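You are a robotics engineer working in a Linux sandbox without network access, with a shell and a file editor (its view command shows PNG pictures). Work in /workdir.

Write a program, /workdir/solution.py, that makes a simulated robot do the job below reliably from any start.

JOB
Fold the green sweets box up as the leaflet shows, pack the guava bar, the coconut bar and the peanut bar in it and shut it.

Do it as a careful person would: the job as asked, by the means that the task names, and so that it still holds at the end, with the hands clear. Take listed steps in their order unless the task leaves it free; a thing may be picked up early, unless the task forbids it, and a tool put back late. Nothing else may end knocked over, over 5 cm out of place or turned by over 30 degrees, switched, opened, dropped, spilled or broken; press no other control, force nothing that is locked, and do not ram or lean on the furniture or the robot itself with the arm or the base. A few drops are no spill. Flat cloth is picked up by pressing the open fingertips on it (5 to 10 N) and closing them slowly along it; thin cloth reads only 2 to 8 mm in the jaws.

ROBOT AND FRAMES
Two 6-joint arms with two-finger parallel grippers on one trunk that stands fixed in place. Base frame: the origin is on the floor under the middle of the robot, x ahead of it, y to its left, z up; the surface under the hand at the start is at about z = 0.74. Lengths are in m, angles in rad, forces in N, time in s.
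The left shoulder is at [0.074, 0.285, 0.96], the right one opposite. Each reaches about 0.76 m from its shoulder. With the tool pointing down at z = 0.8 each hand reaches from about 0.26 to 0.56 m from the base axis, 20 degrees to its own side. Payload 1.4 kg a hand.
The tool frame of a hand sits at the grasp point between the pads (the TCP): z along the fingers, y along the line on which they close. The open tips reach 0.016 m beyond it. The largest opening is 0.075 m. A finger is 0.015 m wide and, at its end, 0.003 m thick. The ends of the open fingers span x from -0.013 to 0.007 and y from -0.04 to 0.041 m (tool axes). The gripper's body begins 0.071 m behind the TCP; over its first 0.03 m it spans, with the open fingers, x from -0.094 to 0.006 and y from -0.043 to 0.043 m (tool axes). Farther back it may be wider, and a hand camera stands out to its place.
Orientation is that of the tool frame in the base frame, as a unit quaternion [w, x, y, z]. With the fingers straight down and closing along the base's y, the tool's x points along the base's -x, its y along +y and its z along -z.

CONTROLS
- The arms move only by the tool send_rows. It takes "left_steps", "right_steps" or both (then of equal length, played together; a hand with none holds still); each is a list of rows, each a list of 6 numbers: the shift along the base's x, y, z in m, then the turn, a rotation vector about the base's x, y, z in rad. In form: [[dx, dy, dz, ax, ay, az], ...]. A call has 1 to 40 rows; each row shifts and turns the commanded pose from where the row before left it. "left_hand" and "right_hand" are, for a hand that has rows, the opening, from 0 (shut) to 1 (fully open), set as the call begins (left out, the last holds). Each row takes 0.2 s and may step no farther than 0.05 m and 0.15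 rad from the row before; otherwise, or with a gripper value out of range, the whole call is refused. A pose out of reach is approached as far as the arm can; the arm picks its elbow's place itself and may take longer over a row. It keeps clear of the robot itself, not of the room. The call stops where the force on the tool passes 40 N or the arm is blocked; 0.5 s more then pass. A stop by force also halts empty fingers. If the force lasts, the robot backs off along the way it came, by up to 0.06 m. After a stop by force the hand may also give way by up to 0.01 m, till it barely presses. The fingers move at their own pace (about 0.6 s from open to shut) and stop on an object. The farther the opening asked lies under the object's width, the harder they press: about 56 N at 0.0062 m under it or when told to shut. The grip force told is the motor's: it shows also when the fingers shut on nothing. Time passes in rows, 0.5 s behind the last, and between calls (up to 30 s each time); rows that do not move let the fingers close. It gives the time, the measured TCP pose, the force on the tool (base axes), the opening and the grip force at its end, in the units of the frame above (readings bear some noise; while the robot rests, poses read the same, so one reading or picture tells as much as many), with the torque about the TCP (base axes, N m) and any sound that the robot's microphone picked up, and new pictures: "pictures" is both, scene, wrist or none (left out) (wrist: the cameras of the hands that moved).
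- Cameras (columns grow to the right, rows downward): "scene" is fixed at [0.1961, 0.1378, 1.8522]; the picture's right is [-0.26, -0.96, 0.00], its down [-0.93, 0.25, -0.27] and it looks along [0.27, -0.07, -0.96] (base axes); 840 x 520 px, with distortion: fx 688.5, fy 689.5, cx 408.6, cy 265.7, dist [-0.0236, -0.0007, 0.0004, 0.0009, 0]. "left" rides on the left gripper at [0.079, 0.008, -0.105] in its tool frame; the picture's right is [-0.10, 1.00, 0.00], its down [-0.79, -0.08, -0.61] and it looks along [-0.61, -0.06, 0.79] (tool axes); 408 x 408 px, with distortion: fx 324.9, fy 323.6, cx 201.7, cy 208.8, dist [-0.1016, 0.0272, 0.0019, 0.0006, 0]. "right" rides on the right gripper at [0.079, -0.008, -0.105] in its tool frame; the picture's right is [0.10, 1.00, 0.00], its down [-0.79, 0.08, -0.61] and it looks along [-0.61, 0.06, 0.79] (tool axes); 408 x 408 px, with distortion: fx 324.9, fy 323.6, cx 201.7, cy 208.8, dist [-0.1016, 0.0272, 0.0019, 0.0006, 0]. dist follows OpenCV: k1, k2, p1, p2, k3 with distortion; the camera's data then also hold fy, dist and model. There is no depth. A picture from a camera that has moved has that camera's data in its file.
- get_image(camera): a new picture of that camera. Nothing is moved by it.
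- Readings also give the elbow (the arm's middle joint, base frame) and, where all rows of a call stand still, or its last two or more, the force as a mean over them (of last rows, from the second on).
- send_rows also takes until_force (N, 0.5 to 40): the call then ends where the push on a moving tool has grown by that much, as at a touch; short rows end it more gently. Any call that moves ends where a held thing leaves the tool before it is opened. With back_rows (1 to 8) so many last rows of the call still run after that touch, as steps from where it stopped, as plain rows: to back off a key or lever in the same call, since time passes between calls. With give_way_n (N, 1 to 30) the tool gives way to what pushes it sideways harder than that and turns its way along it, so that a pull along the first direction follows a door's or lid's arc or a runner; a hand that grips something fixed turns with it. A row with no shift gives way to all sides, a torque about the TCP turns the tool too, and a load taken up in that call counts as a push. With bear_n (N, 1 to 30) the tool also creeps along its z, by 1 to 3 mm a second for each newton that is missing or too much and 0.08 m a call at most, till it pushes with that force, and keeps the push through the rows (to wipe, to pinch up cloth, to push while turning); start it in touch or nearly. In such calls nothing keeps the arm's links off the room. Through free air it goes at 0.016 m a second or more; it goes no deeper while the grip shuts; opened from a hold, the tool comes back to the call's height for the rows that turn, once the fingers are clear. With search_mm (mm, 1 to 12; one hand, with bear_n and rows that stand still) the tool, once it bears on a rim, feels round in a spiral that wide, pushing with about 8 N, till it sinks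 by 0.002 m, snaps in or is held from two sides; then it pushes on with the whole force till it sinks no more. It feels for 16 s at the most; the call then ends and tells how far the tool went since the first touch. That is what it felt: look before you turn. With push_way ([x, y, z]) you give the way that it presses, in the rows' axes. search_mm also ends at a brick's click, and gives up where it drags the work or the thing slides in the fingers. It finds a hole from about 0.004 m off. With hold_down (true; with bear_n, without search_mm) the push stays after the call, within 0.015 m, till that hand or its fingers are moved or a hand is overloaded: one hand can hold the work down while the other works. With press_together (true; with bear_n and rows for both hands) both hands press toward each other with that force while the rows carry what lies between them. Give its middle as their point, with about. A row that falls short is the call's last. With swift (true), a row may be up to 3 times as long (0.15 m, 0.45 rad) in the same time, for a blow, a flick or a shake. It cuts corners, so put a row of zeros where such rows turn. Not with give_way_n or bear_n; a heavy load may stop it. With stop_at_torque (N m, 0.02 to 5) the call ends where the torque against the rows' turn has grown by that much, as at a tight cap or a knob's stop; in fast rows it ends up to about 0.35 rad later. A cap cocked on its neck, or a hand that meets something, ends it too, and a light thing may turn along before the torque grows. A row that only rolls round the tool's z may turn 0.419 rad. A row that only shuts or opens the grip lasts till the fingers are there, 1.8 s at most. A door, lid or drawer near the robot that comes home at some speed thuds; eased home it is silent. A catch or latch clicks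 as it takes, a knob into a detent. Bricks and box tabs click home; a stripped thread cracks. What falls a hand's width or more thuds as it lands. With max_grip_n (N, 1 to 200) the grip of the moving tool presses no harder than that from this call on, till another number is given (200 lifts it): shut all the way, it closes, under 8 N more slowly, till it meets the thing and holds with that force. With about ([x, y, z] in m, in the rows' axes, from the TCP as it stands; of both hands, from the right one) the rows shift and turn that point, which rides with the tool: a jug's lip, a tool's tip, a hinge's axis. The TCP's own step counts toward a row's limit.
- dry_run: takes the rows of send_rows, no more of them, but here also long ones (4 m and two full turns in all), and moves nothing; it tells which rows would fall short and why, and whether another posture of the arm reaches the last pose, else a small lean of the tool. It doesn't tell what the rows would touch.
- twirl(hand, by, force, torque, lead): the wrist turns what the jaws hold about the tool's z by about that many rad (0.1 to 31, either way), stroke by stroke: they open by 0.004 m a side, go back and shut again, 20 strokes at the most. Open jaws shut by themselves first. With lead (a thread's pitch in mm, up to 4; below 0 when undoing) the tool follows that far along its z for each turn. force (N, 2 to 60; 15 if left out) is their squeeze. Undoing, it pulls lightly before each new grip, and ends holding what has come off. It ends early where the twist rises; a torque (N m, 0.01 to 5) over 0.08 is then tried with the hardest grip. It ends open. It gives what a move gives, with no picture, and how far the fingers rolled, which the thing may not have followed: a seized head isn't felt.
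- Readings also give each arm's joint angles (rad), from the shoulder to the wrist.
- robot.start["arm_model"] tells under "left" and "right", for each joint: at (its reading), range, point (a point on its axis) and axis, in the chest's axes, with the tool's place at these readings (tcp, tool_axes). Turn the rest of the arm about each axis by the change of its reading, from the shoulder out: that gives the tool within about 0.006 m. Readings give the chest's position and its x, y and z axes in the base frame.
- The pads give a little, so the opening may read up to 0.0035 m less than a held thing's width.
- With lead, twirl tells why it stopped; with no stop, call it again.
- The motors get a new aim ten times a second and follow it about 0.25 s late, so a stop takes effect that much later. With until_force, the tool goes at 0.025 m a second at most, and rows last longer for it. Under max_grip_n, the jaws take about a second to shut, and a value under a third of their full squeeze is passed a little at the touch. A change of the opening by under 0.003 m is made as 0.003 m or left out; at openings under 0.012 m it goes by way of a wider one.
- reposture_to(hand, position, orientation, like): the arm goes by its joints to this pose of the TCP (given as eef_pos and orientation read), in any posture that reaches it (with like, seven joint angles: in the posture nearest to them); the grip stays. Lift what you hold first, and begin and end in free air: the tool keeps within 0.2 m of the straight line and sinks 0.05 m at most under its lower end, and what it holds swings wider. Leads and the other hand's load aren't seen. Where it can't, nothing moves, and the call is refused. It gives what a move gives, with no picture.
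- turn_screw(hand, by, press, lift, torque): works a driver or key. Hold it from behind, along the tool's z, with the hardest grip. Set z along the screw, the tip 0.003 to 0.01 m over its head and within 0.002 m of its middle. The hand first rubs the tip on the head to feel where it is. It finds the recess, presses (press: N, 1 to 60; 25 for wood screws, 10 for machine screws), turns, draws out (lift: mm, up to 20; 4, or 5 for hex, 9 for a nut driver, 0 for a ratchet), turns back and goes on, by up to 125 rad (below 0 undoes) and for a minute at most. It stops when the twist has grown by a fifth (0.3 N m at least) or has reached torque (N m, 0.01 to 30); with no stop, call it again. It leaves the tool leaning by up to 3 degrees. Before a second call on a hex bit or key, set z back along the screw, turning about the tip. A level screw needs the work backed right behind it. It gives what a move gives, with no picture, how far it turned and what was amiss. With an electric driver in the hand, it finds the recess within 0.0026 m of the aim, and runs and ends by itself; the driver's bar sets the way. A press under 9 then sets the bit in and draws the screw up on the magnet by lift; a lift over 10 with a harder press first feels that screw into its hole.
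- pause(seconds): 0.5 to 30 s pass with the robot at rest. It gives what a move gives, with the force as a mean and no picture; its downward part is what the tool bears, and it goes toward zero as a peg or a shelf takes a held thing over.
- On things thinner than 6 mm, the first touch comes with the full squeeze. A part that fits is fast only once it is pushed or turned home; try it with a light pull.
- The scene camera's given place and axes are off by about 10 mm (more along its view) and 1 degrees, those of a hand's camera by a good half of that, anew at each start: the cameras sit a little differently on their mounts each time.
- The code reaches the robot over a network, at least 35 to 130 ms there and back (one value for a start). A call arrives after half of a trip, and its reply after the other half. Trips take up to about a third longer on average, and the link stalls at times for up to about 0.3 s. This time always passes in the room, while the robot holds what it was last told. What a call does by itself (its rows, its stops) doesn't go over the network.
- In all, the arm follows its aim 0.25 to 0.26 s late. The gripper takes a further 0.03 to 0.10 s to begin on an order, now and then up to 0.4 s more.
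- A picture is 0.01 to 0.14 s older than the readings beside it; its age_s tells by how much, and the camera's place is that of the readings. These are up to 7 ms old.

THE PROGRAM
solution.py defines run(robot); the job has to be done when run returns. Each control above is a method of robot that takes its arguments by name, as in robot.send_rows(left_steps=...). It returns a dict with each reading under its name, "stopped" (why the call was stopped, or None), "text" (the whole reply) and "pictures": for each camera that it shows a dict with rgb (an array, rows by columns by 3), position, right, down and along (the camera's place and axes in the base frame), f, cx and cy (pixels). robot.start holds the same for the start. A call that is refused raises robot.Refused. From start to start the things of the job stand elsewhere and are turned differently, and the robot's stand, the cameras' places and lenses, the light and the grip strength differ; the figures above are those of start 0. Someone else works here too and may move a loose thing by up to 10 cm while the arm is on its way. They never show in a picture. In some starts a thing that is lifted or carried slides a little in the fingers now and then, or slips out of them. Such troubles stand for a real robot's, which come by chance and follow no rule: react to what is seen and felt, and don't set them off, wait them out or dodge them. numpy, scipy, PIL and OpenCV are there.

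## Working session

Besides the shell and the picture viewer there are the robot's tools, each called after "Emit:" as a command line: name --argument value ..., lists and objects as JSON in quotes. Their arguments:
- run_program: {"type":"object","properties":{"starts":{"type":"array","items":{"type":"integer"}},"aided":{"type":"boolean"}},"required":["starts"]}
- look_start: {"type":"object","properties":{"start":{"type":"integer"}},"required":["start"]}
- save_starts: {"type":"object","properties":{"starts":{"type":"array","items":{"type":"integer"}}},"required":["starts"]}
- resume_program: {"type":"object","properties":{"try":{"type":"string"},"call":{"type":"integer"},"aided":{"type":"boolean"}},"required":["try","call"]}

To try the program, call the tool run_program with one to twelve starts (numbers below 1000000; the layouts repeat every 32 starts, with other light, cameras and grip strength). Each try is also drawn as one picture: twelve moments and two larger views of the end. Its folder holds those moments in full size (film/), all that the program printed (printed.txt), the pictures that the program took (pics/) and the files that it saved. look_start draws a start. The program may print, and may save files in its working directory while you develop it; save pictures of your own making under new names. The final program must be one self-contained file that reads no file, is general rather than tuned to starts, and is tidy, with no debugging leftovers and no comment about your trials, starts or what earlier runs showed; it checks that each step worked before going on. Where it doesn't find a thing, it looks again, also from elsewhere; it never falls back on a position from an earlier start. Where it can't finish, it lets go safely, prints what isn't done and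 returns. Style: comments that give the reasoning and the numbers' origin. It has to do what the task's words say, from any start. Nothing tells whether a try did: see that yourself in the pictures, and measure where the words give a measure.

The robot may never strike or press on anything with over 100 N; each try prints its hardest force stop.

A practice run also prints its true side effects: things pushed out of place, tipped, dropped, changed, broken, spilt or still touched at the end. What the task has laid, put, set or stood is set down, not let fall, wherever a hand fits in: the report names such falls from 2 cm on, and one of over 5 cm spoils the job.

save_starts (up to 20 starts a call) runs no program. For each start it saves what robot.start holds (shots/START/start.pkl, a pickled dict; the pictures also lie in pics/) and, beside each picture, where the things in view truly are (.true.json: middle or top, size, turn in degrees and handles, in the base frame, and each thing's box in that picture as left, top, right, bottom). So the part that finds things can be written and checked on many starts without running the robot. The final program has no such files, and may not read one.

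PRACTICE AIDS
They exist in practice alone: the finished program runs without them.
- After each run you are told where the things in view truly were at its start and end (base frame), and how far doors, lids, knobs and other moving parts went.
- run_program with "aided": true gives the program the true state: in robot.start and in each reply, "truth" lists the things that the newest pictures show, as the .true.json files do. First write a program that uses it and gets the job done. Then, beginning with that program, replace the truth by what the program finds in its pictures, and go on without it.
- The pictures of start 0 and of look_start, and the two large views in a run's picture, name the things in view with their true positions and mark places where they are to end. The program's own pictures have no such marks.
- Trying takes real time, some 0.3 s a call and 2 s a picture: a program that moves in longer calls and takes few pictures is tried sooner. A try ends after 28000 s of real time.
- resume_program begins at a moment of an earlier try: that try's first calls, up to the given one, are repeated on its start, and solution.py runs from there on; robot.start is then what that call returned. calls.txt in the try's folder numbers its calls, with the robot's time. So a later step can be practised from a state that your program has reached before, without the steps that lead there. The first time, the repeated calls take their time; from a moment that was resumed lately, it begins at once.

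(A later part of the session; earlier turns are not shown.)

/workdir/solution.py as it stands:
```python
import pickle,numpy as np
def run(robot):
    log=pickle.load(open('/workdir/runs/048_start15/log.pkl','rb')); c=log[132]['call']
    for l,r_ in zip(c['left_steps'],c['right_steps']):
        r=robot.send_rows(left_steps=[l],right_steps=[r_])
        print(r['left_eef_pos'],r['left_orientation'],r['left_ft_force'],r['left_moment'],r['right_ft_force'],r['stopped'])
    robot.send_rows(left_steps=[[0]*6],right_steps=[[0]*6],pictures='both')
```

```bash
cd /workdir; ls; wc -l src/*; cat dev/build.sh; cat src/10_math.py src/20_arm.py
```

```text
dev
geo0.py
old
pics
runs
shots
solution.py
src
start0
v
   79 src/10_math.py
  142 src/20_arm.py
  177 src/25_box.py
  186 src/30_see.py
   78 src/32_calibrate.py
   71 src/34_bars.py
  100 src/40_move.py
   84 src/45_table.py
  277 src/50_job.py
  141 src/60_handle.py
   91 src/62_arrange.py
  258 src/70_fold.py
   32 src/75_pack.py
   70 src/90_run.py
 1786 total
#!/bin/bash
# build.sh final | build.sh [extra.py] [RUN CALL]
cd /workdir
if [ "$1" = final ]; then cat src/*.py > solution.py; exit; fi
X=""; if [[ "$1" == *.py ]]; then X=$1; shift; fi
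{ cat src/*.py; [ -n "$X" ] && cat $X; if [ -n "$1" ]; then echo "RESUME=('$1',$2)"; else echo "RESUME=None"; fi; cat dev/wrap.py dev/hooks.py; } > solution.py
python -c "import ast;ast.parse(open('solution.py').read())"
import re
from functools import cached_property
from typing import NamedTuple

import cv2
import numpy as np
from scipy import ndimage
from scipy.optimize import least_squares, minimize
from scipy.spatial.transform import Rotation

TABLE = 740.0                       # height of the table's top, from the task's sheet
UP = np.array([0.0, 0.0, 1.0])
DOWN = np.diag([-1.0, 1.0, -1.0])   # the tool with its fingers down, closing along y


class Trouble(Exception):
    """A step did not work."""


# ---------------------------------------------------------------- small geometry

def vec(*values):
    return np.array(values, float)


def length(v):
    return np.sqrt((v * v).sum(-1))


def unit(v):
    return v / (length(v)[..., None] + 1e-12)


def cross(a, b):
    return np.stack([a[..., 1] * b[..., 2] - a[..., 2] * b[..., 1],
                     a[..., 2] * b[..., 0] - a[..., 0] * b[..., 2],
                     a[..., 0] * b[..., 1] - a[..., 1] * b[..., 0]], -1)


def turn(rotvec):
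    return cv2.Rodrigues(np.asarray(rotvec, float))[0]


def turn_of(matrix):
    return Rotation.from_matrix(matrix).as_rotvec()


def rot_x(degrees):
    return turn([np.radians(degrees), 0, 0])


def rot_z(degrees):
    return turn([0, 0, np.radians(degrees)])


def heading(v):
    return np.degrees(np.arctan2(v[1], v[0]))


def wrap(degrees):
    return (degrees + 180) % 360 - 180


def hand(body, lean_x=0, lean_y=0):
    """Tool axes with the fingers down and the wrist leaning toward +x and +y by so many degrees.

    Each finger is a fin with one straight edge. Its slanted edge and the gripper's body point toward
    the heading `body`; the camera is on the other side and looks that way.
    """
    return turn(np.radians([-lean_y, lean_x, 0])) @ rot_z(body) @ DOWN


def hand_angles(axes):
    """The arguments of `hand` that give these tool axes."""
    back = -axes[:, 2]
    lean = unit(back[:2]) * np.degrees(np.arccos(np.clip(back[2], -1, 1)))
    return vec(heading(-(turn(np.radians([lean[1], -lean[0], 0])) @ axes)[:, 0]), *lean)


# ---------------------------------------------------------------- the arms

def picture_camera(picture):
    """The place and axes that the robot tells for a picture's camera."""
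    axes = np.array([picture["right"], picture["down"], picture["along"]]).T
    return vec(*picture["position"]) * 1000 - TABLE * UP, Rotation.from_matrix(axes).as_matrix()


class Arm:
    """One arm's kinematics, with the errors between its motors' readings and its real pose.

    A pose is (middle between the fingertips, tool axes). Calibration fills in `errors`.
    """

    JOINTS = [0, 1, 3, 4, 5, 6]     # the third of the seven readings is no joint on this robot
    FRICTION = vec(4, 14, 10, 6, 9, 8) / 1000       # rad by which a joint trails its command in free air
    STIFFNESS = vec(80, 80, 80, 10, 10, 10) * 1000  # N mm per rad, from pressing on the table
    SAG = vec(0, 2, 1, 12, 6, 0) / 1000             # rad per N m by which the links give beyond the motors
    SPARE = 0.07                                    # rad kept from each joint's end, to lead and press with
    TIP = 16                                        # from the TCP to the fingertips

    def __init__(self, name, start):
        model, chest = start["arm_model"][name], vec(*start["chest position"])
        self.name = name
        self.side = 1 if name == "left" else -1     # the sign of its shoulder's y
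        self.zero = np.array(model["at"])[self.JOINTS]
        self.limits = np.array(model["range"])[self.JOINTS].T + [[self.SPARE], [-self.SPARE]]
        self.points = (np.array(model["point"])[self.JOINTS] + chest) * 1000 - TABLE * UP
        self.axes = unit(np.array(model["axis"])[self.JOINTS])
        self.skew = cross(np.eye(3), self.axes[:, None])
        self.tool = Rotation.from_matrix(np.array(model["tool_axes"]).T).as_matrix()
        self.tip = (np.array(model["tcp"]) + chest) * 1000 - TABLE * UP + self.tool[:, 2] * self.TIP
        self.errors = np.zeros((3, 6))              # the camera's shift and turn; the joints' offsets; their sag
        self.table_colour = None                    # as this arm's camera sees it
        self.carries = None                         # the bar in its fingers
        self.read(start)
        self.forget_command()
        place, tool = self.chain(self.q)[:2]
        camera = picture_camera(start["pictures"][name])
        self.bracket = tool.T @ (camera[0] - place), tool.T @ camera[1]

    def read(self, reply):
        self.q = np.array(reply[self.name + "_joint angles"])[self.JOINTS]
        self.width = reply[self.name + "_gripper_width"] * 1000
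        self.grip = reply[self.name + "_grip_force"]

    def forget_command(self):
        self.command = self.q.copy()                # what the motors were last told
        self.goal = self.q.copy()                   # where they were meant to get by that
        self.lead = np.zeros(6)                     # the share of the command that beats friction
        self.bias = np.zeros(6)                     # the share that takes out a miss that was measured
        self.push = np.zeros(6)                     # the force and torque that the fingertips are to exert

    def chain(self, q):
        """Fingertips, tool axes, and each joint's point and axis of an ideal arm; q may be a stack."""
        angle = (q - self.zero)[..., None, None]
        steps = np.eye(3) + np.sin(angle) * self.skew + (1 - np.cos(angle)) * (self.skew @ self.skew)
        rotation, shift, points, axes = np.broadcast_to(np.eye(3), (*q.shape[:-1], 3, 3)), 0, [], []
        for j in range(6):
            points.append(rotation @ self.points[j] + shift)
            axes.append(rotation @ self.axes[j])
            rotation = rotation @ steps[..., j, :, :]
            shift = points[j] - rotation @ self.points[j]
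        return rotation @ self.tip + shift, rotation @ self.tool, np.stack(points, -2), np.stack(axes, -2)

    def weight(self, q):
        """Torque (N m) of the arm's own weight at each joint, from rough link masses (kg)."""
        place, tool, points, axes = self.chain(q)
        masses = vec(0, 1.2, 1.0, 0.4, 0.35, 0.6)[:, None]
        middles = points.copy()
        middles[..., 1:3, :] = (points[..., 1:3, :] + points[..., 2:4, :]) / 2
        middles[..., 3:5, :] = points[..., 4:6, :]
        middles[..., 5, :] = place + tool @ vec(-44, 0, -116)
        beyond = np.triu(np.ones((6, 6)))
        lever = beyond @ (masses * middles) - beyond @ masses * points
        return (cross(lever, -9.81 * UP) * axes).sum(-1) / 1000

    def real(self, q):
        return self.chain(q + self.errors[1] + (self.SAG + self.errors[2]) * self.weight(q))

    def pose(self, q=None):
        return self.real(self.q if q is None else q)[:2]

    def mount(self):
        """The camera's place and axes in the tool's frame, from the fingertips."""
        place, axes = self.bracket
        return place + axes @ self.errors[0, :3], axes @ turn(self.errors[0, 3:])

    def camera(self, q):
        (place, tool), (shift, axes) = self.pose(q), self.mount()
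        return place + tool @ shift, tool @ axes

    def jacobian(self, q):
        place, tool, points, axes = self.real(q)
        return place, tool, np.vstack([cross(axes, place - points).T, axes.T])

    def solve(self, pose, q=None, give=15):
        """The readings near q at which the hand really has this pose; None if there are none.

        Where a joint comes to its end, the fingertips still go to their place, and the hand may be
        turned by up to `give` degrees from what was asked.
        """
        if q is None:
            plane = heading(pose[0] - self.points[0])
            q = vec(np.radians(plane), 0.5, 1.4, 1.0, 1.57, np.radians(plane - hand_angles(pose[1])[0]))
        low, high = self.limits
        weights = vec(1, 1, 1, 25, 25, 25)
        q = np.clip(q, low, high)
        for _ in range(30):
            place, tool, jacobian = self.jacobian(q)
            miss = np.r_[pose[0] - place, turn_of(pose[1] @ tool.T)]
            free = np.ones(6, bool)
            for _ in range(3):
                part = jacobian * weights[:, None] * free
                step = np.linalg.solve(part.T @ part + np.eye(6), part.T @ (miss * weights))
                stuck = ((q <= low) & (step < 0)) | ((q >= high) & (step > 0))
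                if not stuck.any():
                    break
                free &= ~stuck
            size = np.abs(step).max()
            q = np.clip(q + step * min(1, 0.4 / (size + 1e-9)), low, high)
            if size < 0.002:
                return q if length(miss[:3]) < 3 and np.degrees(length(miss[3:])) < give + 0.3 else None
        return None

    def advance(self, q, push):
        """The row that takes the command on to these readings and this push."""
        before = self.chain(self.command)
        # Friction is met by leading each joint in the way that it is going.
        self.lead = np.clip(self.lead + 1.5 * (q - self.goal), -self.FRICTION, self.FRICTION)
        self.goal, self.push, self.command = q, push, q + self.lead + self.bias
        if push.any():
            self.command += self.jacobian(q)[2].T @ push / self.STIFFNESS
        after = self.chain(self.command)
        shift = after[0] - before[0] - (after[1] - before[1])[:, 2] * self.TIP
        return np.r_[shift / 1000, turn_of(after[1] @ before[1].T)]

    def margin(self, q):
        """How far the tightest joint is from where it may go (rad)."""
        return np.minimum(q - self.limits[0], self.limits[1] - q).min()
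```

```bash
cd /workdir; cat src/25_box.py src/30_see.py
```

```text
# ---------------------------------------------------------------- the box

CARD = 3.0                          # the card's thickness; the creases bend about its middle
LEFT, RIGHT = -1, 1                 # the box's sides, as signs of its x
SIDES = (RIGHT, LEFT)


def make_panels():
    """Each panel's parent, a point of its crease, the way out from there, and its outline when flat.

    The box's frame: origin under the middle of the floor panel, y toward the lid, z up. The sizes were
    measured in hand-camera pictures of the flat blank.
    """
    def mirrored(half):
        return half + [(-x, y) for x, y in half[::-1]]

    panels = {
        "floor": (None, (0, 0), (0, 1), mirrored([(83.2, -56.6), (83.2, 56.6)])),
        "front": ("floor", (0, -56.6), (0, -1),
                  mirrored([(5.4, -109.9), (9.6, -114), (11, -119.4), (79.8, -119.4), (79.8, -56.6)])),
        "back": ("floor", (0, 56.6), (0, 1), mirrored([(79.8, 56.6), (79.8, 119.4)])),
        "lid": ("back", (0, 119.4), (0, 1), mirrored([(72.1, 119.4), (72.1, 229.1)])),
        "tuck": ("lid", (0, 229.1), (0, 1),
                 mirrored([(67.3, 229.1), (67.3, 268.5), (64.4, 275.4), (60.2, 280.8), (54.5, 284.3), (48, 286.3)]))}
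    ear = [(79.8, 59), (131, 59), (132.5, 63), (132.5, 101.6), (107.5, 115.6), (79.8, 117.3)]
    wing = [(72.1, 121.9), (73.9, 121.9), (88.9, 127), (102, 136.6), (116.4, 153.8), (126, 169.2), (126, 203.9),
            (72.1, 222.9)]
    for side in SIDES:
        for name, parent, crease, outline in (
                ("front ear", "front", 79.8, [(x, -y) for x, y in ear[::-1]]),
                ("back ear", "back", 79.8, ear),
                ("wing", "lid", 72.1, wing),
                ("outer", "floor", 83.2, [(83.2, -57.9), (146.3, -57.9), (146.3, 57.9), (83.2, 57.9)]),
                ("top", ("outer", side), 146.3, [(146.3, -57.9), (152.9, -53.8), (152.9, 53.8), (146.3, 57.9)]),
                ("inner", ("top", side), 152.9, [(152.9, -53.8), (214.6, -50.7), (214.6, 50.7), (152.9, 53.8)])):
            panels[name, side] = (parent, (side * crease, 0), (side, 0), [(side * x, y) for x, y in outline[::side]])
    return {name: (parent, vec(*crease, CARD / 2), vec(*out, 0), np.array([(x, y, CARD / 2) for x, y in outline]))
            for name, (parent, crease, out, outline) in panels.items()}


PANELS = make_panels()
NAMES = list(PANELS)
CREASES = NAMES[1:]                 # a crease has the name of the panel that swings on it


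def hangs_on(name, crease):
    return name is not None and (name == crease or hangs_on(PANELS[name][0], crease))


HANGS = np.array([[hangs_on(name, crease) for crease in CREASES] for name in NAMES])


def draw_plan():
    """The flat blank at two pixels a millimetre: each panel's number, and -1 beside the card."""
    plan = np.full((1200, 1200), -1, np.int8)
    for number, name in enumerate(NAMES):
        cv2.fillPoly(plan, [np.rint(PANELS[name][3][:, :2] * 2 + 600).astype(np.int32)], number)
    return plan


PLAN = draw_plan()


def panel_at(points):
    cells = np.clip(points[..., :2] * 2 + 600.5, 0, 1199).astype(int)
    return PLAN[cells[..., 1], cells[..., 0]]


def edge_points():
    """Points every 4 mm round each panel: their place, the edge's direction, their panel, and if it is cut.

    A crease is listed once for either way that it may face.
    """
    found = []
    for number, name in enumerate(NAMES):
        outline = PANELS[name][3]
        for a, b in zip(outline, np.roll(outline, -1, 0)):
            along = unit(b - a)
            for distance in np.arange(3, length(b - a) - 2, 4):
                point = a + along * distance
                beyond = panel_at(point + cross(along, UP) * 1.2)
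                neighbour = NAMES[beyond] if beyond >= 0 else "air"
                if neighbour == PANELS[name][0]:
                    found += [(point, along, number, False), (point, -along, number, False)]
                elif neighbour == "air" or PANELS[neighbour][0] != name:
                    found.append((point, along, number, True))
    return [np.array(column) for column in zip(*found)]


def face_points():
    """Points every 14 mm all over the blank, and their panels."""
    grid = np.mgrid[-210:211:14, -112:287:14, 0:1].reshape(3, -1).T + UP * CARD / 2
    return grid[panel_at(grid) >= 0], panel_at(grid)[panel_at(grid) >= 0]


EDGES = edge_points()
FACES = face_points()


def fold(angles):
    """For creases bent by these angles (degrees), the panels' turns and shifts from their flat places."""
    turns, shifts = [np.eye(3)], [np.zeros(3)]
    for name in CREASES:
        parent, crease, out, _ = PANELS[name]
        bend = turn(cross(out, UP) * np.radians(angles.get(name, 0)))
        turns.append(turns[NAMES.index(parent)] @ bend)
        shifts.append(shifts[NAMES.index(parent)] + turns[NAMES.index(parent)] @ crease - turns[-1] @ crease)
    return np.array(turns), np.array(shifts)


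def on_panel(name, x, y, angles, off=0):
    """Where the blank's point (x, y) lies, taken `off` out from the card's outer face, and the way inward."""
    turns, shifts = fold(angles)
    number = NAMES.index(name)
    return turns[number] @ vec(x, y, -off) + shifts[number], turns[number] @ UP


class Box:
    """Where the box lies and how its creases are bent."""

    def __init__(self, x, y, yaw, angles=()):
        self.place, self.axes = vec(x, y, 0), rot_z(yaw)
        self.angles = {name: 0.0 for name in CREASES} | dict(angles)

    @property
    def spot(self):
        return vec(*self.place[:2], heading(self.axes[:, 0]))

    def bent(self, angles):
        """A copy, lying level, with some creases bent otherwise."""
        return Box(*self.spot, self.angles | angles)

    def panels(self):
        """The panels' turns and shifts from the flat blank to the robot's frame."""
        turns, shifts = fold(self.angles)
        return self.axes @ turns, shifts @ self.axes.T + self.place

    def faces(self):
        turns, shifts = self.panels()
        return np.einsum("nij,nj->ni", turns[FACES[1]], FACES[0]) + shifts[FACES[1]]

    def edges(self):
        turns, shifts = self.panels()
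        return np.einsum("nij,nj->ni", turns[EDGES[2]], EDGES[0]) + shifts[EDGES[2]]

    def points(self):
        return np.vstack([self.faces(), self.edges()])

    def depths(self, eye, rays):
        """How far along each ray each panel lies; infinite where the ray passes it by."""
        turns, shifts = self.panels()
        eyes, ways = np.einsum("pji,pj->pi", turns, eye - shifts)[:, None], rays @ turns
        depth = (CARD / 2 - eyes[..., 2]) / (ways[..., 2] + 1e-9)
        hit = panel_at(eyes + ways * depth[..., None]) == np.arange(len(NAMES))[:, None]
        return np.where(hit & (depth > 0), depth, np.inf)

    def borders(self, eye):
        """Where green borders on something else as seen from `eye`: points, ways outward, panels.

        That is so along the box's outline, and along its cut edges, which are brown.
        """
        _, along, panel, cut = EDGES
        points, turns = self.edges(), self.panels()[0][panel]
        along, face = np.einsum("nij,nj->ni", turns, along), turns[..., 2]
        distance = length(points - eye)
        rays = (points - eye) / distance[:, None]
        facing = -(rays * face).sum(1)
        out = unit(cross(rays, along)) * np.where(cut, np.sign(facing), 1)[:, None]
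        points = points + np.where(cut[:, None], face * np.sign(facing)[:, None], out) * CARD / 2
        depths = self.depths(eye, unit(points + out * 2 - eye))
        depths[panel[cut], cut] = np.inf
        behind = depths.min(0) - distance
        shows_cut = cut & (-(rays * cross(along, face)).sum(1) * CARD > distance / 180)    # two pixels wide
        seen = (np.isinf(behind) | (shows_cut & (behind > 6))) & (~cut | (np.abs(facing) > 0.15))
        return points[seen], out[seen], panel[seen]


# ---------------------------------------------------------------- seeing the box

class View:
    """A hand camera's picture, with the arm's readings of that moment."""

    def __init__(self, arm, picture):
        self.arm, self.q, self.picture = arm, arm.q.copy(), picture

    @property
    def camera(self):
        return self.arm.camera(self.q)

    def project(self, points, camera=None):
        """The pixels of points; far outside the picture for points that are out of view."""
        place, axes = camera or self.camera
        local, lens = (points - place) @ axes, self.picture
        x, y = (local[..., i] / np.maximum(local[..., 2], 1) for i in (0, 1))
        k1, k2, p1, p2, k3 = lens["dist"]
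        r = np.minimum(x * x + y * y, 2.0)
        gain = 1 + r * (k1 + r * (k2 + r * k3))
        u = lens["f"] * (x * gain + 2 * p1 * x * y + p2 * (r + 2 * x * x)) + lens["cx"]
        v = lens["fy"] * (y * gain + p1 * (r + 2 * y * y) + 2 * p2 * x * y) + lens["cy"]
        return np.stack([u, v], -1)

    @cached_property
    def tints(self):
        """Per pixel: green less red; green over red and blue over green, as shares; 1 if it shows anything.

        The table's colour counts as white, which takes out the camera's cast and brightness, and shade
        does not change the shares. Wide dark grey patches show nothing: they are the grippers.
        """
        colours = cv2.GaussianBlur(self.picture["rgb"] / self.arm.table_colour, (0, 0), 0.6)
        red, green, blue = colours.transpose(2, 0, 1)
        greenness, blueness = (green - red) / (green + red + 0.06), (blue - green) / (blue + green + 0.06)
        dark = ((colours.max(2) < 0.5) & (np.abs(greenness) < GREEN) & (blueness > -0.25)).astype(np.uint8)
        dark = cv2.dilate(cv2.morphologyEx(dark, cv2.MORPH_OPEN, np.ones((7, 7))), np.ones((3, 3)))
        return np.dstack([green - red, greenness, blueness, 1 - dark])


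GREEN = 0.2                         # the card's greenness is about 0.4, the table's 0


def sample(image, pixels):
    pixels = np.clip(pixels, -1e4, 1e4).astype(np.float32)
    return cv2.remap(image, pixels[..., 0], pixels[..., 1], cv2.INTER_LINEAR)


def table_colour(views):
    """The table's colour: it fills most of the pictures' upper part, above the fingers."""
    rgb = np.array([view.picture["rgb"][:160:4, ::4] for view in views], np.float32).reshape(-1, 3)
    return np.median(rgb[(rgb[:, 0] > 0.9 * rgb[:, 1]) & (rgb[:, 0] < 1.35 * rgb[:, 1])], axis=0)


def match_borders(view, tints, camera, box, reach):
    """Look across each border that the box should show for the end of the green, within `reach` pixels.

    Returns points, ways outward, panels, pixels per mm, and how many pixels outward the border is seen
    (NaN where it is missing).
    """
    points, out, panel = box.borders(camera[0])
    pixels = view.project(points, camera)
    across = view.project(points + out, camera) - pixels
    shown = (sample(tints, pixels[None] + unit(across) * vec(-3, 3)[:, None, None])[..., 3] > 0.99).all(0)
    points, out, panel, pixels, across = (part[shown] for part in (points, out, panel, pixels, across))
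    if not shown.any():
        return points, out, panel, np.zeros(0), np.zeros(0)
    steps = np.arange(-reach - 3, reach + 3.1, 0.5)
    profiles = sample(tints, pixels[:, None] + unit(across)[:, None] * steps[:, None])
    excess, share, _, shows = profiles.transpose(2, 0, 1)
    inside, outside = share[:, :-12], np.minimum(share[:, 9:-3], share[:, 12:])
    slope = -ndimage.gaussian_filter1d(excess, 1.2, axis=1, order=1)
    before, peak, after = slope[:, 5:-7], slope[:, 6:-6], slope[:, 7:-5]
    edge = ((inside > GREEN) & (outside < 0.6 * inside) & (shows[:, 12:] > 0.99)
            & (peak >= np.maximum(before, after)) & (peak > 0.002))
    score = np.where(edge, peak * np.exp(-2 * (steps[6:-6] / reach) ** 2), 0)
    best = np.arange(len(points)), score.argmax(1)
    fine = 0.25 * (before - after)[best] / ((before - 2 * peak + after)[best] - 1e-9)
    return points, out, panel, length(across), np.where(edge[best], steps[6:-6][best[1]] + fine, np.nan)


class Fit(NamedTuple):
    box: Box
    seen: int                       # points of its borders that the pictures show
    missing: int                    # and those that they should show but do not
    covariance: np.ndarray          # of its shift and turn

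    @property
    def score(self):
        return self.seen - 0.5 * self.missing

    def holds(self, share=0.55, count=100):
        return self.seen >= max(count, share * (self.seen + self.missing))


def fit_box(views, box, doubts, loose=30, hover=False, reaches=(20, 14, 10, 7, 5, 4, 3, 3)):
    """Move and bend the box till its borders lie on those in the pictures.

    It may be off by about `loose` mm, and each crease by its `doubts` in degrees. Play in the joints
    shifts each camera by about 1.5 mm and 0.3 degrees; with `hover` the box shifts and tilts instead.
    """
    box, cameras = box.bent({}), [view.camera for view in views]
    tints = [view.tints for view in views]
    spread = np.r_[(40, 40, 40, 0.1, 0.1, 0.2) if hover else (loose, loose, 1.5, 0.015, 0.015, loose / 150),
                   np.radians([doubts.get(name, 0) for name in CREASES]),
                   np.tile([1.5, 1.5, 1.5, 0.005, 0.005, 0.005], len(views)) * (not hover)] + 1e-6
    total = np.zeros(len(spread))
    for reach in reaches:
        turns, shifts = (part[1:] for part in box.panels())
        pivots = np.einsum("pij,pj->pi", turns, [PANELS[name][1] for name in CREASES]) + shifts
        hinges = np.einsum("pij,pj->pi", turns, [cross(PANELS[name][2], UP) for name in CREASES])
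        rows, misses = [], []
        for i, view in enumerate(views):
            points, out, panel, scale, miss = match_borders(view, tints[i], cameras[i], box, reach)
            row = np.zeros((len(points), len(spread)))
            row[:, :6] = np.hstack([out, cross(points - box.place, out)])
            row[:, 6:22] = (cross(hinges, points[:, None] - pivots) * out[:, None]).sum(2) * HANGS[panel]
            row[:, 22 + 6 * i:28 + 6 * i] = -np.hstack([out, cross(points - cameras[i][0], out)])
            rows.append(row * scale[:, None] * spread)
            misses.append(miss)
        rows, misses = np.vstack(rows), np.concatenate(misses)
        found = ~np.isnan(misses)
        rows, misses = rows[found], misses[found]
        step = np.zeros(len(spread))
        for _ in range(3):
            # Neighbouring points err alike, so each counts as if it were 1.5 pixels off.
            weights = 1 / 1.5 ** 2 / (1 + ((misses - rows @ step) / (reach / 3)) ** 2)
            normal = rows.T * weights @ rows + np.eye(len(spread))
            step = np.linalg.solve(normal, rows.T @ (weights * misses) - total)
        total += step
        step = step * spread
        box.place, box.axes = box.place + step[:3], turn(step[3:6]) @ box.axes
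        box.angles = {name: box.angles[name] + change for name, change in zip(CREASES, np.degrees(step[6:22]))}
        cameras = [(place + move[:3], turn(move[3:]) @ axes)
                   for (place, axes), move in zip(cameras, step[22:].reshape(-1, 6))]
    seen = (np.abs(misses) < 1.5).sum()
    return Fit(box, seen, len(found) - seen, (np.linalg.inv(normal) * np.outer(spread, spread))[:6, :6])


CELL = 4                            # mm; maps of the table reach from x = 0 to 900 and from y = -700 to 700
CELLS = np.mgrid[0:900:CELL, -700:700:CELL, 0:1].transpose(1, 2, 3, 0)[:, :, 0].astype(float)


def cell_of(points):
    """The map's row and column under points, as an index."""
    cells = np.rint((points[..., :2] - CELLS[0, 0, :2]) / CELL).astype(int)
    return np.clip(cells[..., 0], 0, CELLS.shape[0] - 1), np.clip(cells[..., 1], 0, CELLS.shape[1] - 1)


def from_above(views, verdicts, height=0):
    """A map of what the views say, from -1 to 1, as if all that they show lay at this height.

    verdicts: for each view a picture of two layers, its verdict and whether it shows anything.
    """
    seen = np.array([sample(image, view.project(CELLS + UP * height)) for view, image in zip(views, verdicts)])
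    return ((seen[..., 0] * seen[..., 1]).sum(0) / (seen[..., 1].sum(0) + 0.2)).astype(np.float32)


def verdict(view, what):
    """Per pixel: how surely it shows this thing, from -1 to 1, and whether it shows anything.

    The numbers are the tints that lie midway between the thing's own and those of its surroundings.
    """
    _, green, blue, shows = view.tints.transpose(2, 0, 1)
    margins = {"card": [(green - GREEN) / 0.05],
               "table": [(0.08 - np.abs(green)) / 0.02, (0.028 - blue) / 0.01, (blue + 0.15) / 0.02],
               "guava": [(-0.25 - green) / 0.12, (blue + 0.12) / 0.05],
               "peanut": [(-0.27 - blue) / 0.1, (green + 0.25) / 0.05],
               "coconut": [(blue - 0.028) / 0.02, (green + 0.1) / 0.05]}[what]
    return np.dstack([np.clip(np.min(margins, axis=0), -1, 1), shows])


def search_box(views, box, yaws):
    """Of all places on the table and these turns, those at which the box's faces are seen green best."""
    points, verdicts = Box(0, 0, 0, box.angles).faces()[::2], [verdict(view, "card") for view in views]
    levels, rim = 16 * np.rint(points[:, 2] / 16), 80
    maps = {level: np.pad(from_above(views, verdicts, level), rim) for level in set(levels)}
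    rows, columns = CELLS.shape[:2]
    best = -np.inf, box
    for yaw in yaws:
        cells = np.rint(points @ rot_z(yaw).T / CELL).astype(int) + rim
        score = sum(maps[level][i:i + rows, j:j + columns] for (i, j, _), level in zip(cells, levels))
        if score.max() > best[0]:
            best = score.max(), Box(*CELLS.reshape(-1, 3)[score.argmax(), :2], yaw, box.angles)
    return best[1]
```

```bash
cd /workdir; cat src/32_calibrate.py src/34_bars.py src/40_move.py src/45_table.py
```

```text
# ---------------------------------------------------------------- calibrating the arms

# The corners of the open fingertips that a hand's camera sees, from the gripper's given sizes.
SEEN_TIPS = np.array([(6, -39.2, 0), (6, 39.2, 0)])


def find_fingertips(views):
    """Pixels of the two open fingers' ends. They are dark in every picture; the ground behind changes."""
    stack = np.array([view.picture["rgb"].max(2) for view in views], np.float32)
    image = cv2.GaussianBlur(np.percentile(stack, 75, axis=0), (0, 0), 0.6)
    tips, zoom = [], 4
    for column in (40, 218):        # wide windows round where the camera's given place puts the tips
        window = cv2.resize(image[110:270, column:column + 150], None, fx=zoom, fy=zoom)
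        dark, light = np.percentile(window[-60:], 15), np.median(window[:100])
        for _ in range(2):
            labels = cv2.connectedComponents((window < (dark + light) / 2).astype(np.uint8))[1]
            rows, columns = np.nonzero(labels == np.bincount(labels[-1], minlength=2)[1:].argmax() + 1)
            if not len(rows):
                raise Trouble("the fingertips do not show in the pictures")
            top, middle = max(rows.min(), 5 * zoom), columns[rows <= rows.min() + 3 * zoom].mean()
            light = np.median(window[top - 5 * zoom:top - 2 * zoom, max(0, int(middle) - 8):int(middle) + 8])
        tips.append((column + (middle + 0.5) / zoom - 0.5, 110 + top / zoom - 0.5))
    return np.array(tips)


class Sighting:
    """The flat blank as one camera saw it: its size is known, so it tells where that camera really was."""

    def __init__(self, view, guess):
        fit = fit_box([view], guess, {}, hover=True, reaches=(48, 36, 26, 18, 12, 8, 5, 4, 3, 3))
        self.view, self.good, box = view, fit.holds(0.6, 70), fit.box
        place, axes = view.camera
        self.local = axes.T @ (box.place - place), axes.T @ box.axes
        # Play in the joints adds about 0.8 mm and 0.2 degrees at the fingertips.
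        play = np.diag([0.8] * 3 + [0.003] * 3)
        play[:3, 3:] = cross(np.eye(3), box.place - view.arm.pose(view.q)[0]).T * 0.003
        self.weights = np.linalg.inv(np.linalg.cholesky(fit.covariance * 0.5 + play @ play.T))


def calibrate(arms, sets, tips):
    """Fit the arms' errors to sets of sightings, each with the rough (x, y, turn) of the blank that it shows.

    Returns the blanks' true spots, and for each set the share of its sightings that agree with them.
    """
    # The sheet's figures: cameras off by 6 mm (more along their view) and 0.6 degrees, hands by a few degrees.
    spread = np.array([(6, 6, 12, 0.01, 0.01, 0.01), (0.02, 0.04, 0.04, 0.06, 0.025, 0.025),
                       (1e-4, 0.002, 0.002, 0.006, 0.006, 1e-4)])
    guesses = np.array([spot for spot, _ in sets])
    groups = [[(number, s) for number, (_, sightings) in enumerate(sets) for s in sightings if s.view.arm is arm]
              for arm in arms]
    if not all(groups):
        raise Trouble("a hand's camera has not seen the blank")

    def misses(x):
        spots = guesses + x[36:].reshape(-1, 3) * (10, 10, 1)
        priors, sighted = [x[:36]], []
        for arm, errors, group in zip(arms, x[:36].reshape(2, 3, 6), groups):
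            arm.errors = errors * spread
            priors.append((group[0][1].view.project(SEEN_TIPS, arm.mount()) - tips[arm]).ravel() / 0.7)
            spot = spots[[number for number, _ in group]]
            place, axes = arm.camera(np.array([s.view.q for _, s in group]))
            place = place + np.einsum("nij,nj->ni", axes, [s.local[0] for _, s in group])
            axes = axes @ np.array([s.local[1] for _, s in group])
            twist = Rotation.from_matrix(axes) * Rotation.from_rotvec(-np.radians(spot[:, 2:]) * UP)
            off = np.hstack([place - spot * (1, 1, 0), twist.as_rotvec()])
            sighted.append(np.einsum("nij,nj->ni", [s.weights for _, s in group], off))
        return np.concatenate(priors), np.vstack(sighted), spots

    x = np.r_[np.ravel([arm.errors / spread for arm in arms]), np.zeros(guesses.size)]
    for scale in (np.inf, 12, 6, 4):
        # A sighting that disagrees with the rest counts for less and less.
        trust = 1 / np.sqrt(1 + (length(misses(x)[1])[:, None] / scale) ** 2)
        x = least_squares(lambda x: np.r_[(m := misses(x))[0], (m[1] * trust).ravel()], x, max_nfev=5).x
    _, sighted, spots = misses(x)
    numbers = np.array([number for group in groups for number, _ in group])
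    return spots, [np.mean(length(sighted[numbers == number]) < 8) for number in range(len(sets))]


# ---------------------------------------------------------------- seeing the bars

BARS = ("guava", "coconut", "peanut")
BAR = vec(85, 42, 17)               # a bar's length, width and height, measured in pictures


class Bar:
    """A bar's middle and axes: x along it, z out of its upper face."""

    def __init__(self, name, place, axes):
        self.name, self.place, self.axes = name, place, axes

    @property
    def spot(self):
        return vec(*self.place[:2], heading(self.axes[:, 0]))

    def points(self):
        """Points all through the bar."""
        return (np.mgrid[-1:1:23j, -1:1:12j, -1:1:2j].reshape(3, -1).T * BAR / 2) @ self.axes.T + self.place


def search_bar(views, name, allowed, height=0):
    """The likeliest place, among the allowed cells, of a bar that lies at this height."""
    votes = from_above(views, [verdict(view, name) for view in views], height + BAR[2])
    square = np.mgrid[-16:17, -16:17, 0:1].transpose(1, 2, 3, 0)[:, :, 0] * CELL
    best = -np.inf, None
    for yaw in range(-90, 90, 6):
        beyond = (np.abs(square @ rot_z(yaw)) - BAR / 2).max(2)
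        face, ring = beyond < 0, (beyond > 3) & (beyond < 15)
        score = np.where(allowed, cv2.filter2D(votes, -1, face / face.sum() - ring / ring.sum()), -2)
        if score.max() > best[0]:
            place = CELLS.reshape(-1, 3)[score.argmax()] + UP * (height + BAR[2] / 2)
            best = score.max(), Bar(name, place, rot_z(yaw))
    return best[1]


def fit_bar(view, bar, free=(1, 1, 0, 0, 0, 1)):
    """Shift and turn a bar, along and about those of its axes that are free, onto its wrapper's outline.

    Returns the bar, how clearly its worst edge shows (0 to 1), and how many of its four edges are in view.
    """
    image, camera = verdict(view, bar.name), view.camera
    image[..., 0] = cv2.morphologyEx(image.prod(2), cv2.MORPH_CLOSE, np.ones((5, 5)))     # without the print
    outs = np.array([(1, 0, 0), (-1, 0, 0), (0, 1, 0), (0, -1, 0)])[:, None]
    rim = (outs + cross(outs, UP) * np.linspace(-0.8, 0.8, 12)[:, None] + UP) * BAR / 2
    bands = outs * vec(0.8, 1.6, 2.5, 4, 6, 9)[:, None, None, None]

    def moved(x):
        change = np.zeros(6)
        change[np.flatnonzero(free)] = x
        return Bar(bar.name, bar.place + bar.axes @ change[:3], bar.axes @ turn(change[3:] / 40))

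    def contrast(x):
        # Inside lies the upper face. Outside begins at the foot of the sides that face the camera.
        trial = moved(x)
        facing = (((camera[0] - trial.place) @ trial.axes - rim) * outs).sum(2) > 0
        points = np.array([rim - bands, rim + bands - facing[..., None] * UP * BAR[2]])
        pixels = view.project(points @ trial.axes.T + trial.place, camera)
        inside, outside = sample(image, pixels.reshape(12, -1, 2)).reshape(2, 6, 4, 12, 2)
        return (inside - outside)[..., 0] / 2, np.minimum(inside, outside)[..., 1]

    x = np.zeros(sum(free))
    for size in (6, 2):
        options = {"initial_simplex": x + size * np.eye(len(x) + 1, len(x)), "xatol": 0.1, "fatol": 1}
        x = minimize(lambda x: -contrast(x)[0].sum(), x, method="Nelder-Mead", options=options).x
    clear, shown = (part[2] for part in contrast(x))
    in_view = shown.sum(1) > 5
    edges = (clear * shown).sum(1)[in_view] / shown.sum(1)[in_view]
    return moved(x), min(edges, default=0), in_view.sum()


# ---------------------------------------------------------------- moving

def pose(place, axes, force=(0, 0, 0), torque=(0, 0, 0)):
    """Where the fingertips are to be, the tool's axes, and what they are to exert there (N and N mm)."""
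    return vec(*place), axes, vec(*force, *torque)


def shifted(start, x=0, y=0, z=0, force=(0, 0, 0)):
    return pose(start[0] + (x, y, z), start[1], force)


class Rig:
    """Both arms: turns the poses that the hands are really to take into rows, and keeps the readings."""

    FAST = 35                       # mm a row through free air

    def __init__(self, robot):
        self.robot = robot
        self.left, self.right = self.arms = [Arm(name, robot.start) for name in ("left", "right")]
        self.heard = ""

    def other(self, arm):
        return self.left if arm is self.right else self.right

    def path(self, arm, poses, step=FAST, ramp=4):
        """Joint readings and pushes along straight lines through the poses, by `step` mm and `ramp` N a row."""
        goals = [(arm.goal, arm.push)]
        place, axes = arm.pose(arm.goal)
        here = np.r_[place, hand_angles(axes)]
        for place, axes, wanted in poses:
            there, push = np.r_[place, hand_angles(axes)], goals[-1][1]
            # A row may turn 8.6 degrees; slow moves turn more slowly in proportion.
            count = int(max(length((there - here)[:3]) / step, length((there - here)[3:]) / min(6.3, step * 0.7),
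                            length((wanted - push)[:3]) / ramp)) + 1
            for share in np.arange(1, count + 1) / count:
                between = here + (there - here) * share
                q = arm.solve((between[:3], hand(*between[3:])), goals[-1][0])
                if q is None:
                    raise Trouble(f"the {arm.name} hand cannot reach {place.round()}")
                goals.append((q, push + (wanted - push) * share))
            here = there
        return goals[1:] or goals

    def play(self, goals, openings=(), wait=0, look=False, **options):
        """Run the arms' lists of goals together; with `look`, return their cameras' views at the end.

        An arm that is pressing on something takes part, so that it keeps its command.
        """
        goals = {arm: [(arm.goal, arm.push)] for arm in self.arms if arm.push.any()} | goals
        total, done = max(map(len, goals.values())) + wait + look, 0
        while done < total:
            rows, ends = {arm: [] for arm in goals}, []
            while done < total and len(ends) < 36:
                steps = {arm: arm.advance(*path[min(done, len(path) - 1)]) for arm, path in goals.items()}
                parts = int(max(max(length(step[:3]) / 0.048, length(step[3:]) / 0.145) for step in steps.values())) + 1
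                for arm, step in steps.items():
                    rows[arm] += [(step / parts).tolist()] * parts
                done += 1
                ends += [done] * parts
            call = {arm.name + "_steps": steps for arm, steps in rows.items()}
            call |= {arm.name + "_hand": float(np.clip(width / 75, 0, 1)) for arm, width in dict(openings).items()}
            if look and done == total:
                call["pictures"] = "wrist"
            try:
                reply = self.robot.send_rows(**call, **options)
            except self.robot.Refused as refusal:
                for arm in goals:
                    arm.forget_command()
                raise Trouble(f"a move was refused: {refusal}")
            for arm in self.arms:
                arm.read(reply)
            self.heard += reply.get("heard") or ""
            if reply["stopped"] or "short by" in reply["text"]:
                # The robot has dropped the rest of the call and holds the arms where they are.
                for arm in goals:
                    arm.forget_command()
                if "left the tool" not in (reply["stopped"] or "") or any(arm.carries for arm in goals):
                    raise Trouble("a hand was stopped on its way")
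                # Card that springs out from between the fingers ends a call too; that does no harm.
                done = ends[min(int(re.search(r"\d+", reply["stopped"])[0]), len(ends)) - 1] - 1
        return [View(arm, reply["pictures"][arm.name]) for arm in goals] if look else None

    def move(self, arm, *poses, step=FAST, ramp=4, opening=None, **options):
        return self.play({arm: self.path(arm, poses, step, ramp)}, () if opening is None else {arm: opening}, **options)

    def move_both(self, lefts, rights, step=FAST, ramp=4, opening=None, **options):
        goals = {arm: self.path(arm, poses, step, ramp) for arm, poses in zip(self.arms, (lefts, rights))}
        return self.play(goals, () if opening is None else dict.fromkeys(self.arms, opening), **options)

    def settle(self, arm):
        """In free air: take out what the hand is off its goal, by correcting the command."""
        for _ in range(3):
            if length(arm.pose()[0] - arm.pose(arm.goal)[0]) < 1:
                break
            miss = arm.goal - arm.q
            arm.bias = arm.bias + 0.8 * miss
            arm.lead = np.clip(arm.lead + miss, -arm.FRICTION, arm.FRICTION)
            self.move(arm)


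# ---------------------------------------------------------------- room on the table

def distance_to(points):
    """A map of how far each cell is from the nearest of these points."""
    empty = np.ones(CELLS.shape[:2], bool)
    empty[cell_of(points)] = False
    return ndimage.distance_transform_edt(empty) * CELL


class Table:
    """Maps of the table without the box and the bars, from views of it while the blank is flat.

    room: how far each cell is from anything that stands on the table or was not seen.
    support: how far it is from that and from the table's edge.
    """

    def __init__(self, views, blank):
        bare = ndimage.binary_opening(from_above(views, [verdict(view, "table") for view in views]) > 0, np.ones((4, 4)))
        under = distance_to(blank.points()) < 11
        patches = ndimage.label(bare | under)[0]
        bare &= patches == patches[cell_of(blank.place)]
        # Patches that are narrower than two bars are bars, shade or glare.
        other = ~bare & ~under
        other &= ndimage.maximum_filter(ndimage.minimum_filter(other, 25), 35)
        # Between the table's near edge and the robot's trunk is only air.
        top = np.zeros(bare.shape, np.uint8)
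        cv2.fillConvexPoly(top, cv2.convexHull(np.argwhere(bare)[:, ::-1].astype(np.int32)), 1)
        air = (np.cumsum(top, 0) == 0) & (CELLS[..., 0] > 110) & (CELLS[..., 0] < 400)
        self.room = ndimage.distance_transform_edt(~other | air) * CELL
        self.support = ndimage.distance_transform_edt(~other & (top > 0)) * CELL


def outside_of_hand(opening):
    """Points on the outside of a hand, in the tool's frame from the fingertips (measured in pictures)."""
    fin = ((0, -4), (8, -11), (16, -19), (27, -31), (38, -43), (48, -59), (58, -75), (66, -94))    # depth, slant
    fingers = [(x, side * (opening / 2 + thick), -depth) for depth, slant in fin for x in np.linspace(slant, 7, 5)
               for side in SIDES for thick in (0, 3 + 0.22 * depth)]
    blocks = np.mgrid[-94:7:6j, -43:43:5j, -87:-86], np.mgrid[70:100:3j, -23:23:3j, -148:-116:2j], \
        np.mgrid[-75:-13:3j, -31:31:3j, -230:-120:4j]        # the gripper's body, the camera and the wrist
    return np.vstack([fingers, *(block.reshape(3, -1).T for block in blocks)])


UNKNOWN = 1000.0                    # the height given to all that is neither bare table nor the box or a bar


def too_low(goal, heights, opening=75):
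    """By how much a hand at this pose would have to rise to clear a map of heights."""
    points = outside_of_hand(opening) @ goal[1].T + goal[0]
    return (heights[cell_of(points)] - np.maximum(points[:, 2], 0)).max()


def between(start, end, count):
    """So many spots (x, y, turn) evenly along the way from start to end, both included; these may be stacks."""
    way = (end - start) * (1, 1, 0) + wrap(end - start) * UP
    return start[..., None, :] + way[..., None, :] * np.linspace(0, 1, count)[:, None]


def laid(points, spots):
    """Where points of a thing come to lie when it is at each of these spots."""
    turned = np.exp(1j * np.radians(spots[..., 2:])) * (points[:, 0] + 1j * points[:, 1])
    return np.stack([turned.real, turned.imag], -1) + spots[..., None, :2]


def outline_of(box):
    """Some points of the box's cut edges, in its own frame."""
    return Box(0, 0, 0, box.angles).edges()[EDGES[3]][::5]


def route(box, goal, room):
    """Spots along a short way for the box, with one bend in it, that keeps its outline off things."""
    start, outline = box.spot, outline_of(box)
    bends = np.vstack([goal, np.mgrid[310:471:40, -240:121:40, -180:180:15].reshape(3, -1).T])
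    ways = np.concatenate([between(start, bends, 8), between(bends, goal, 8)[:, 1:]], 1)
    rims = laid(outline, ways)
    travel = length(np.diff(rims, axis=1)).max(2)
    tight = np.maximum(0, 45 - room[cell_of(rims[:, 1:])]) / 10
    bend = ways[(travel * (1 + tight.max(2) ** 2 + 0.1 * (tight ** 2).sum(2))).sum(1).argmin(), 7]
    legs = [(a, b, length(np.diff(laid(outline, between(a, b, 8)), axis=0)).sum(0).max())
            for a, b in ((start, bend), (bend, goal))]
    spots = np.vstack([start, *(between(a, b, int(rim / 15) + 2)[1:] for a, b, rim in legs if rim > 1)])
    spots[:, 2] = np.unwrap(spots[:, 2], period=360)
    return spots
```

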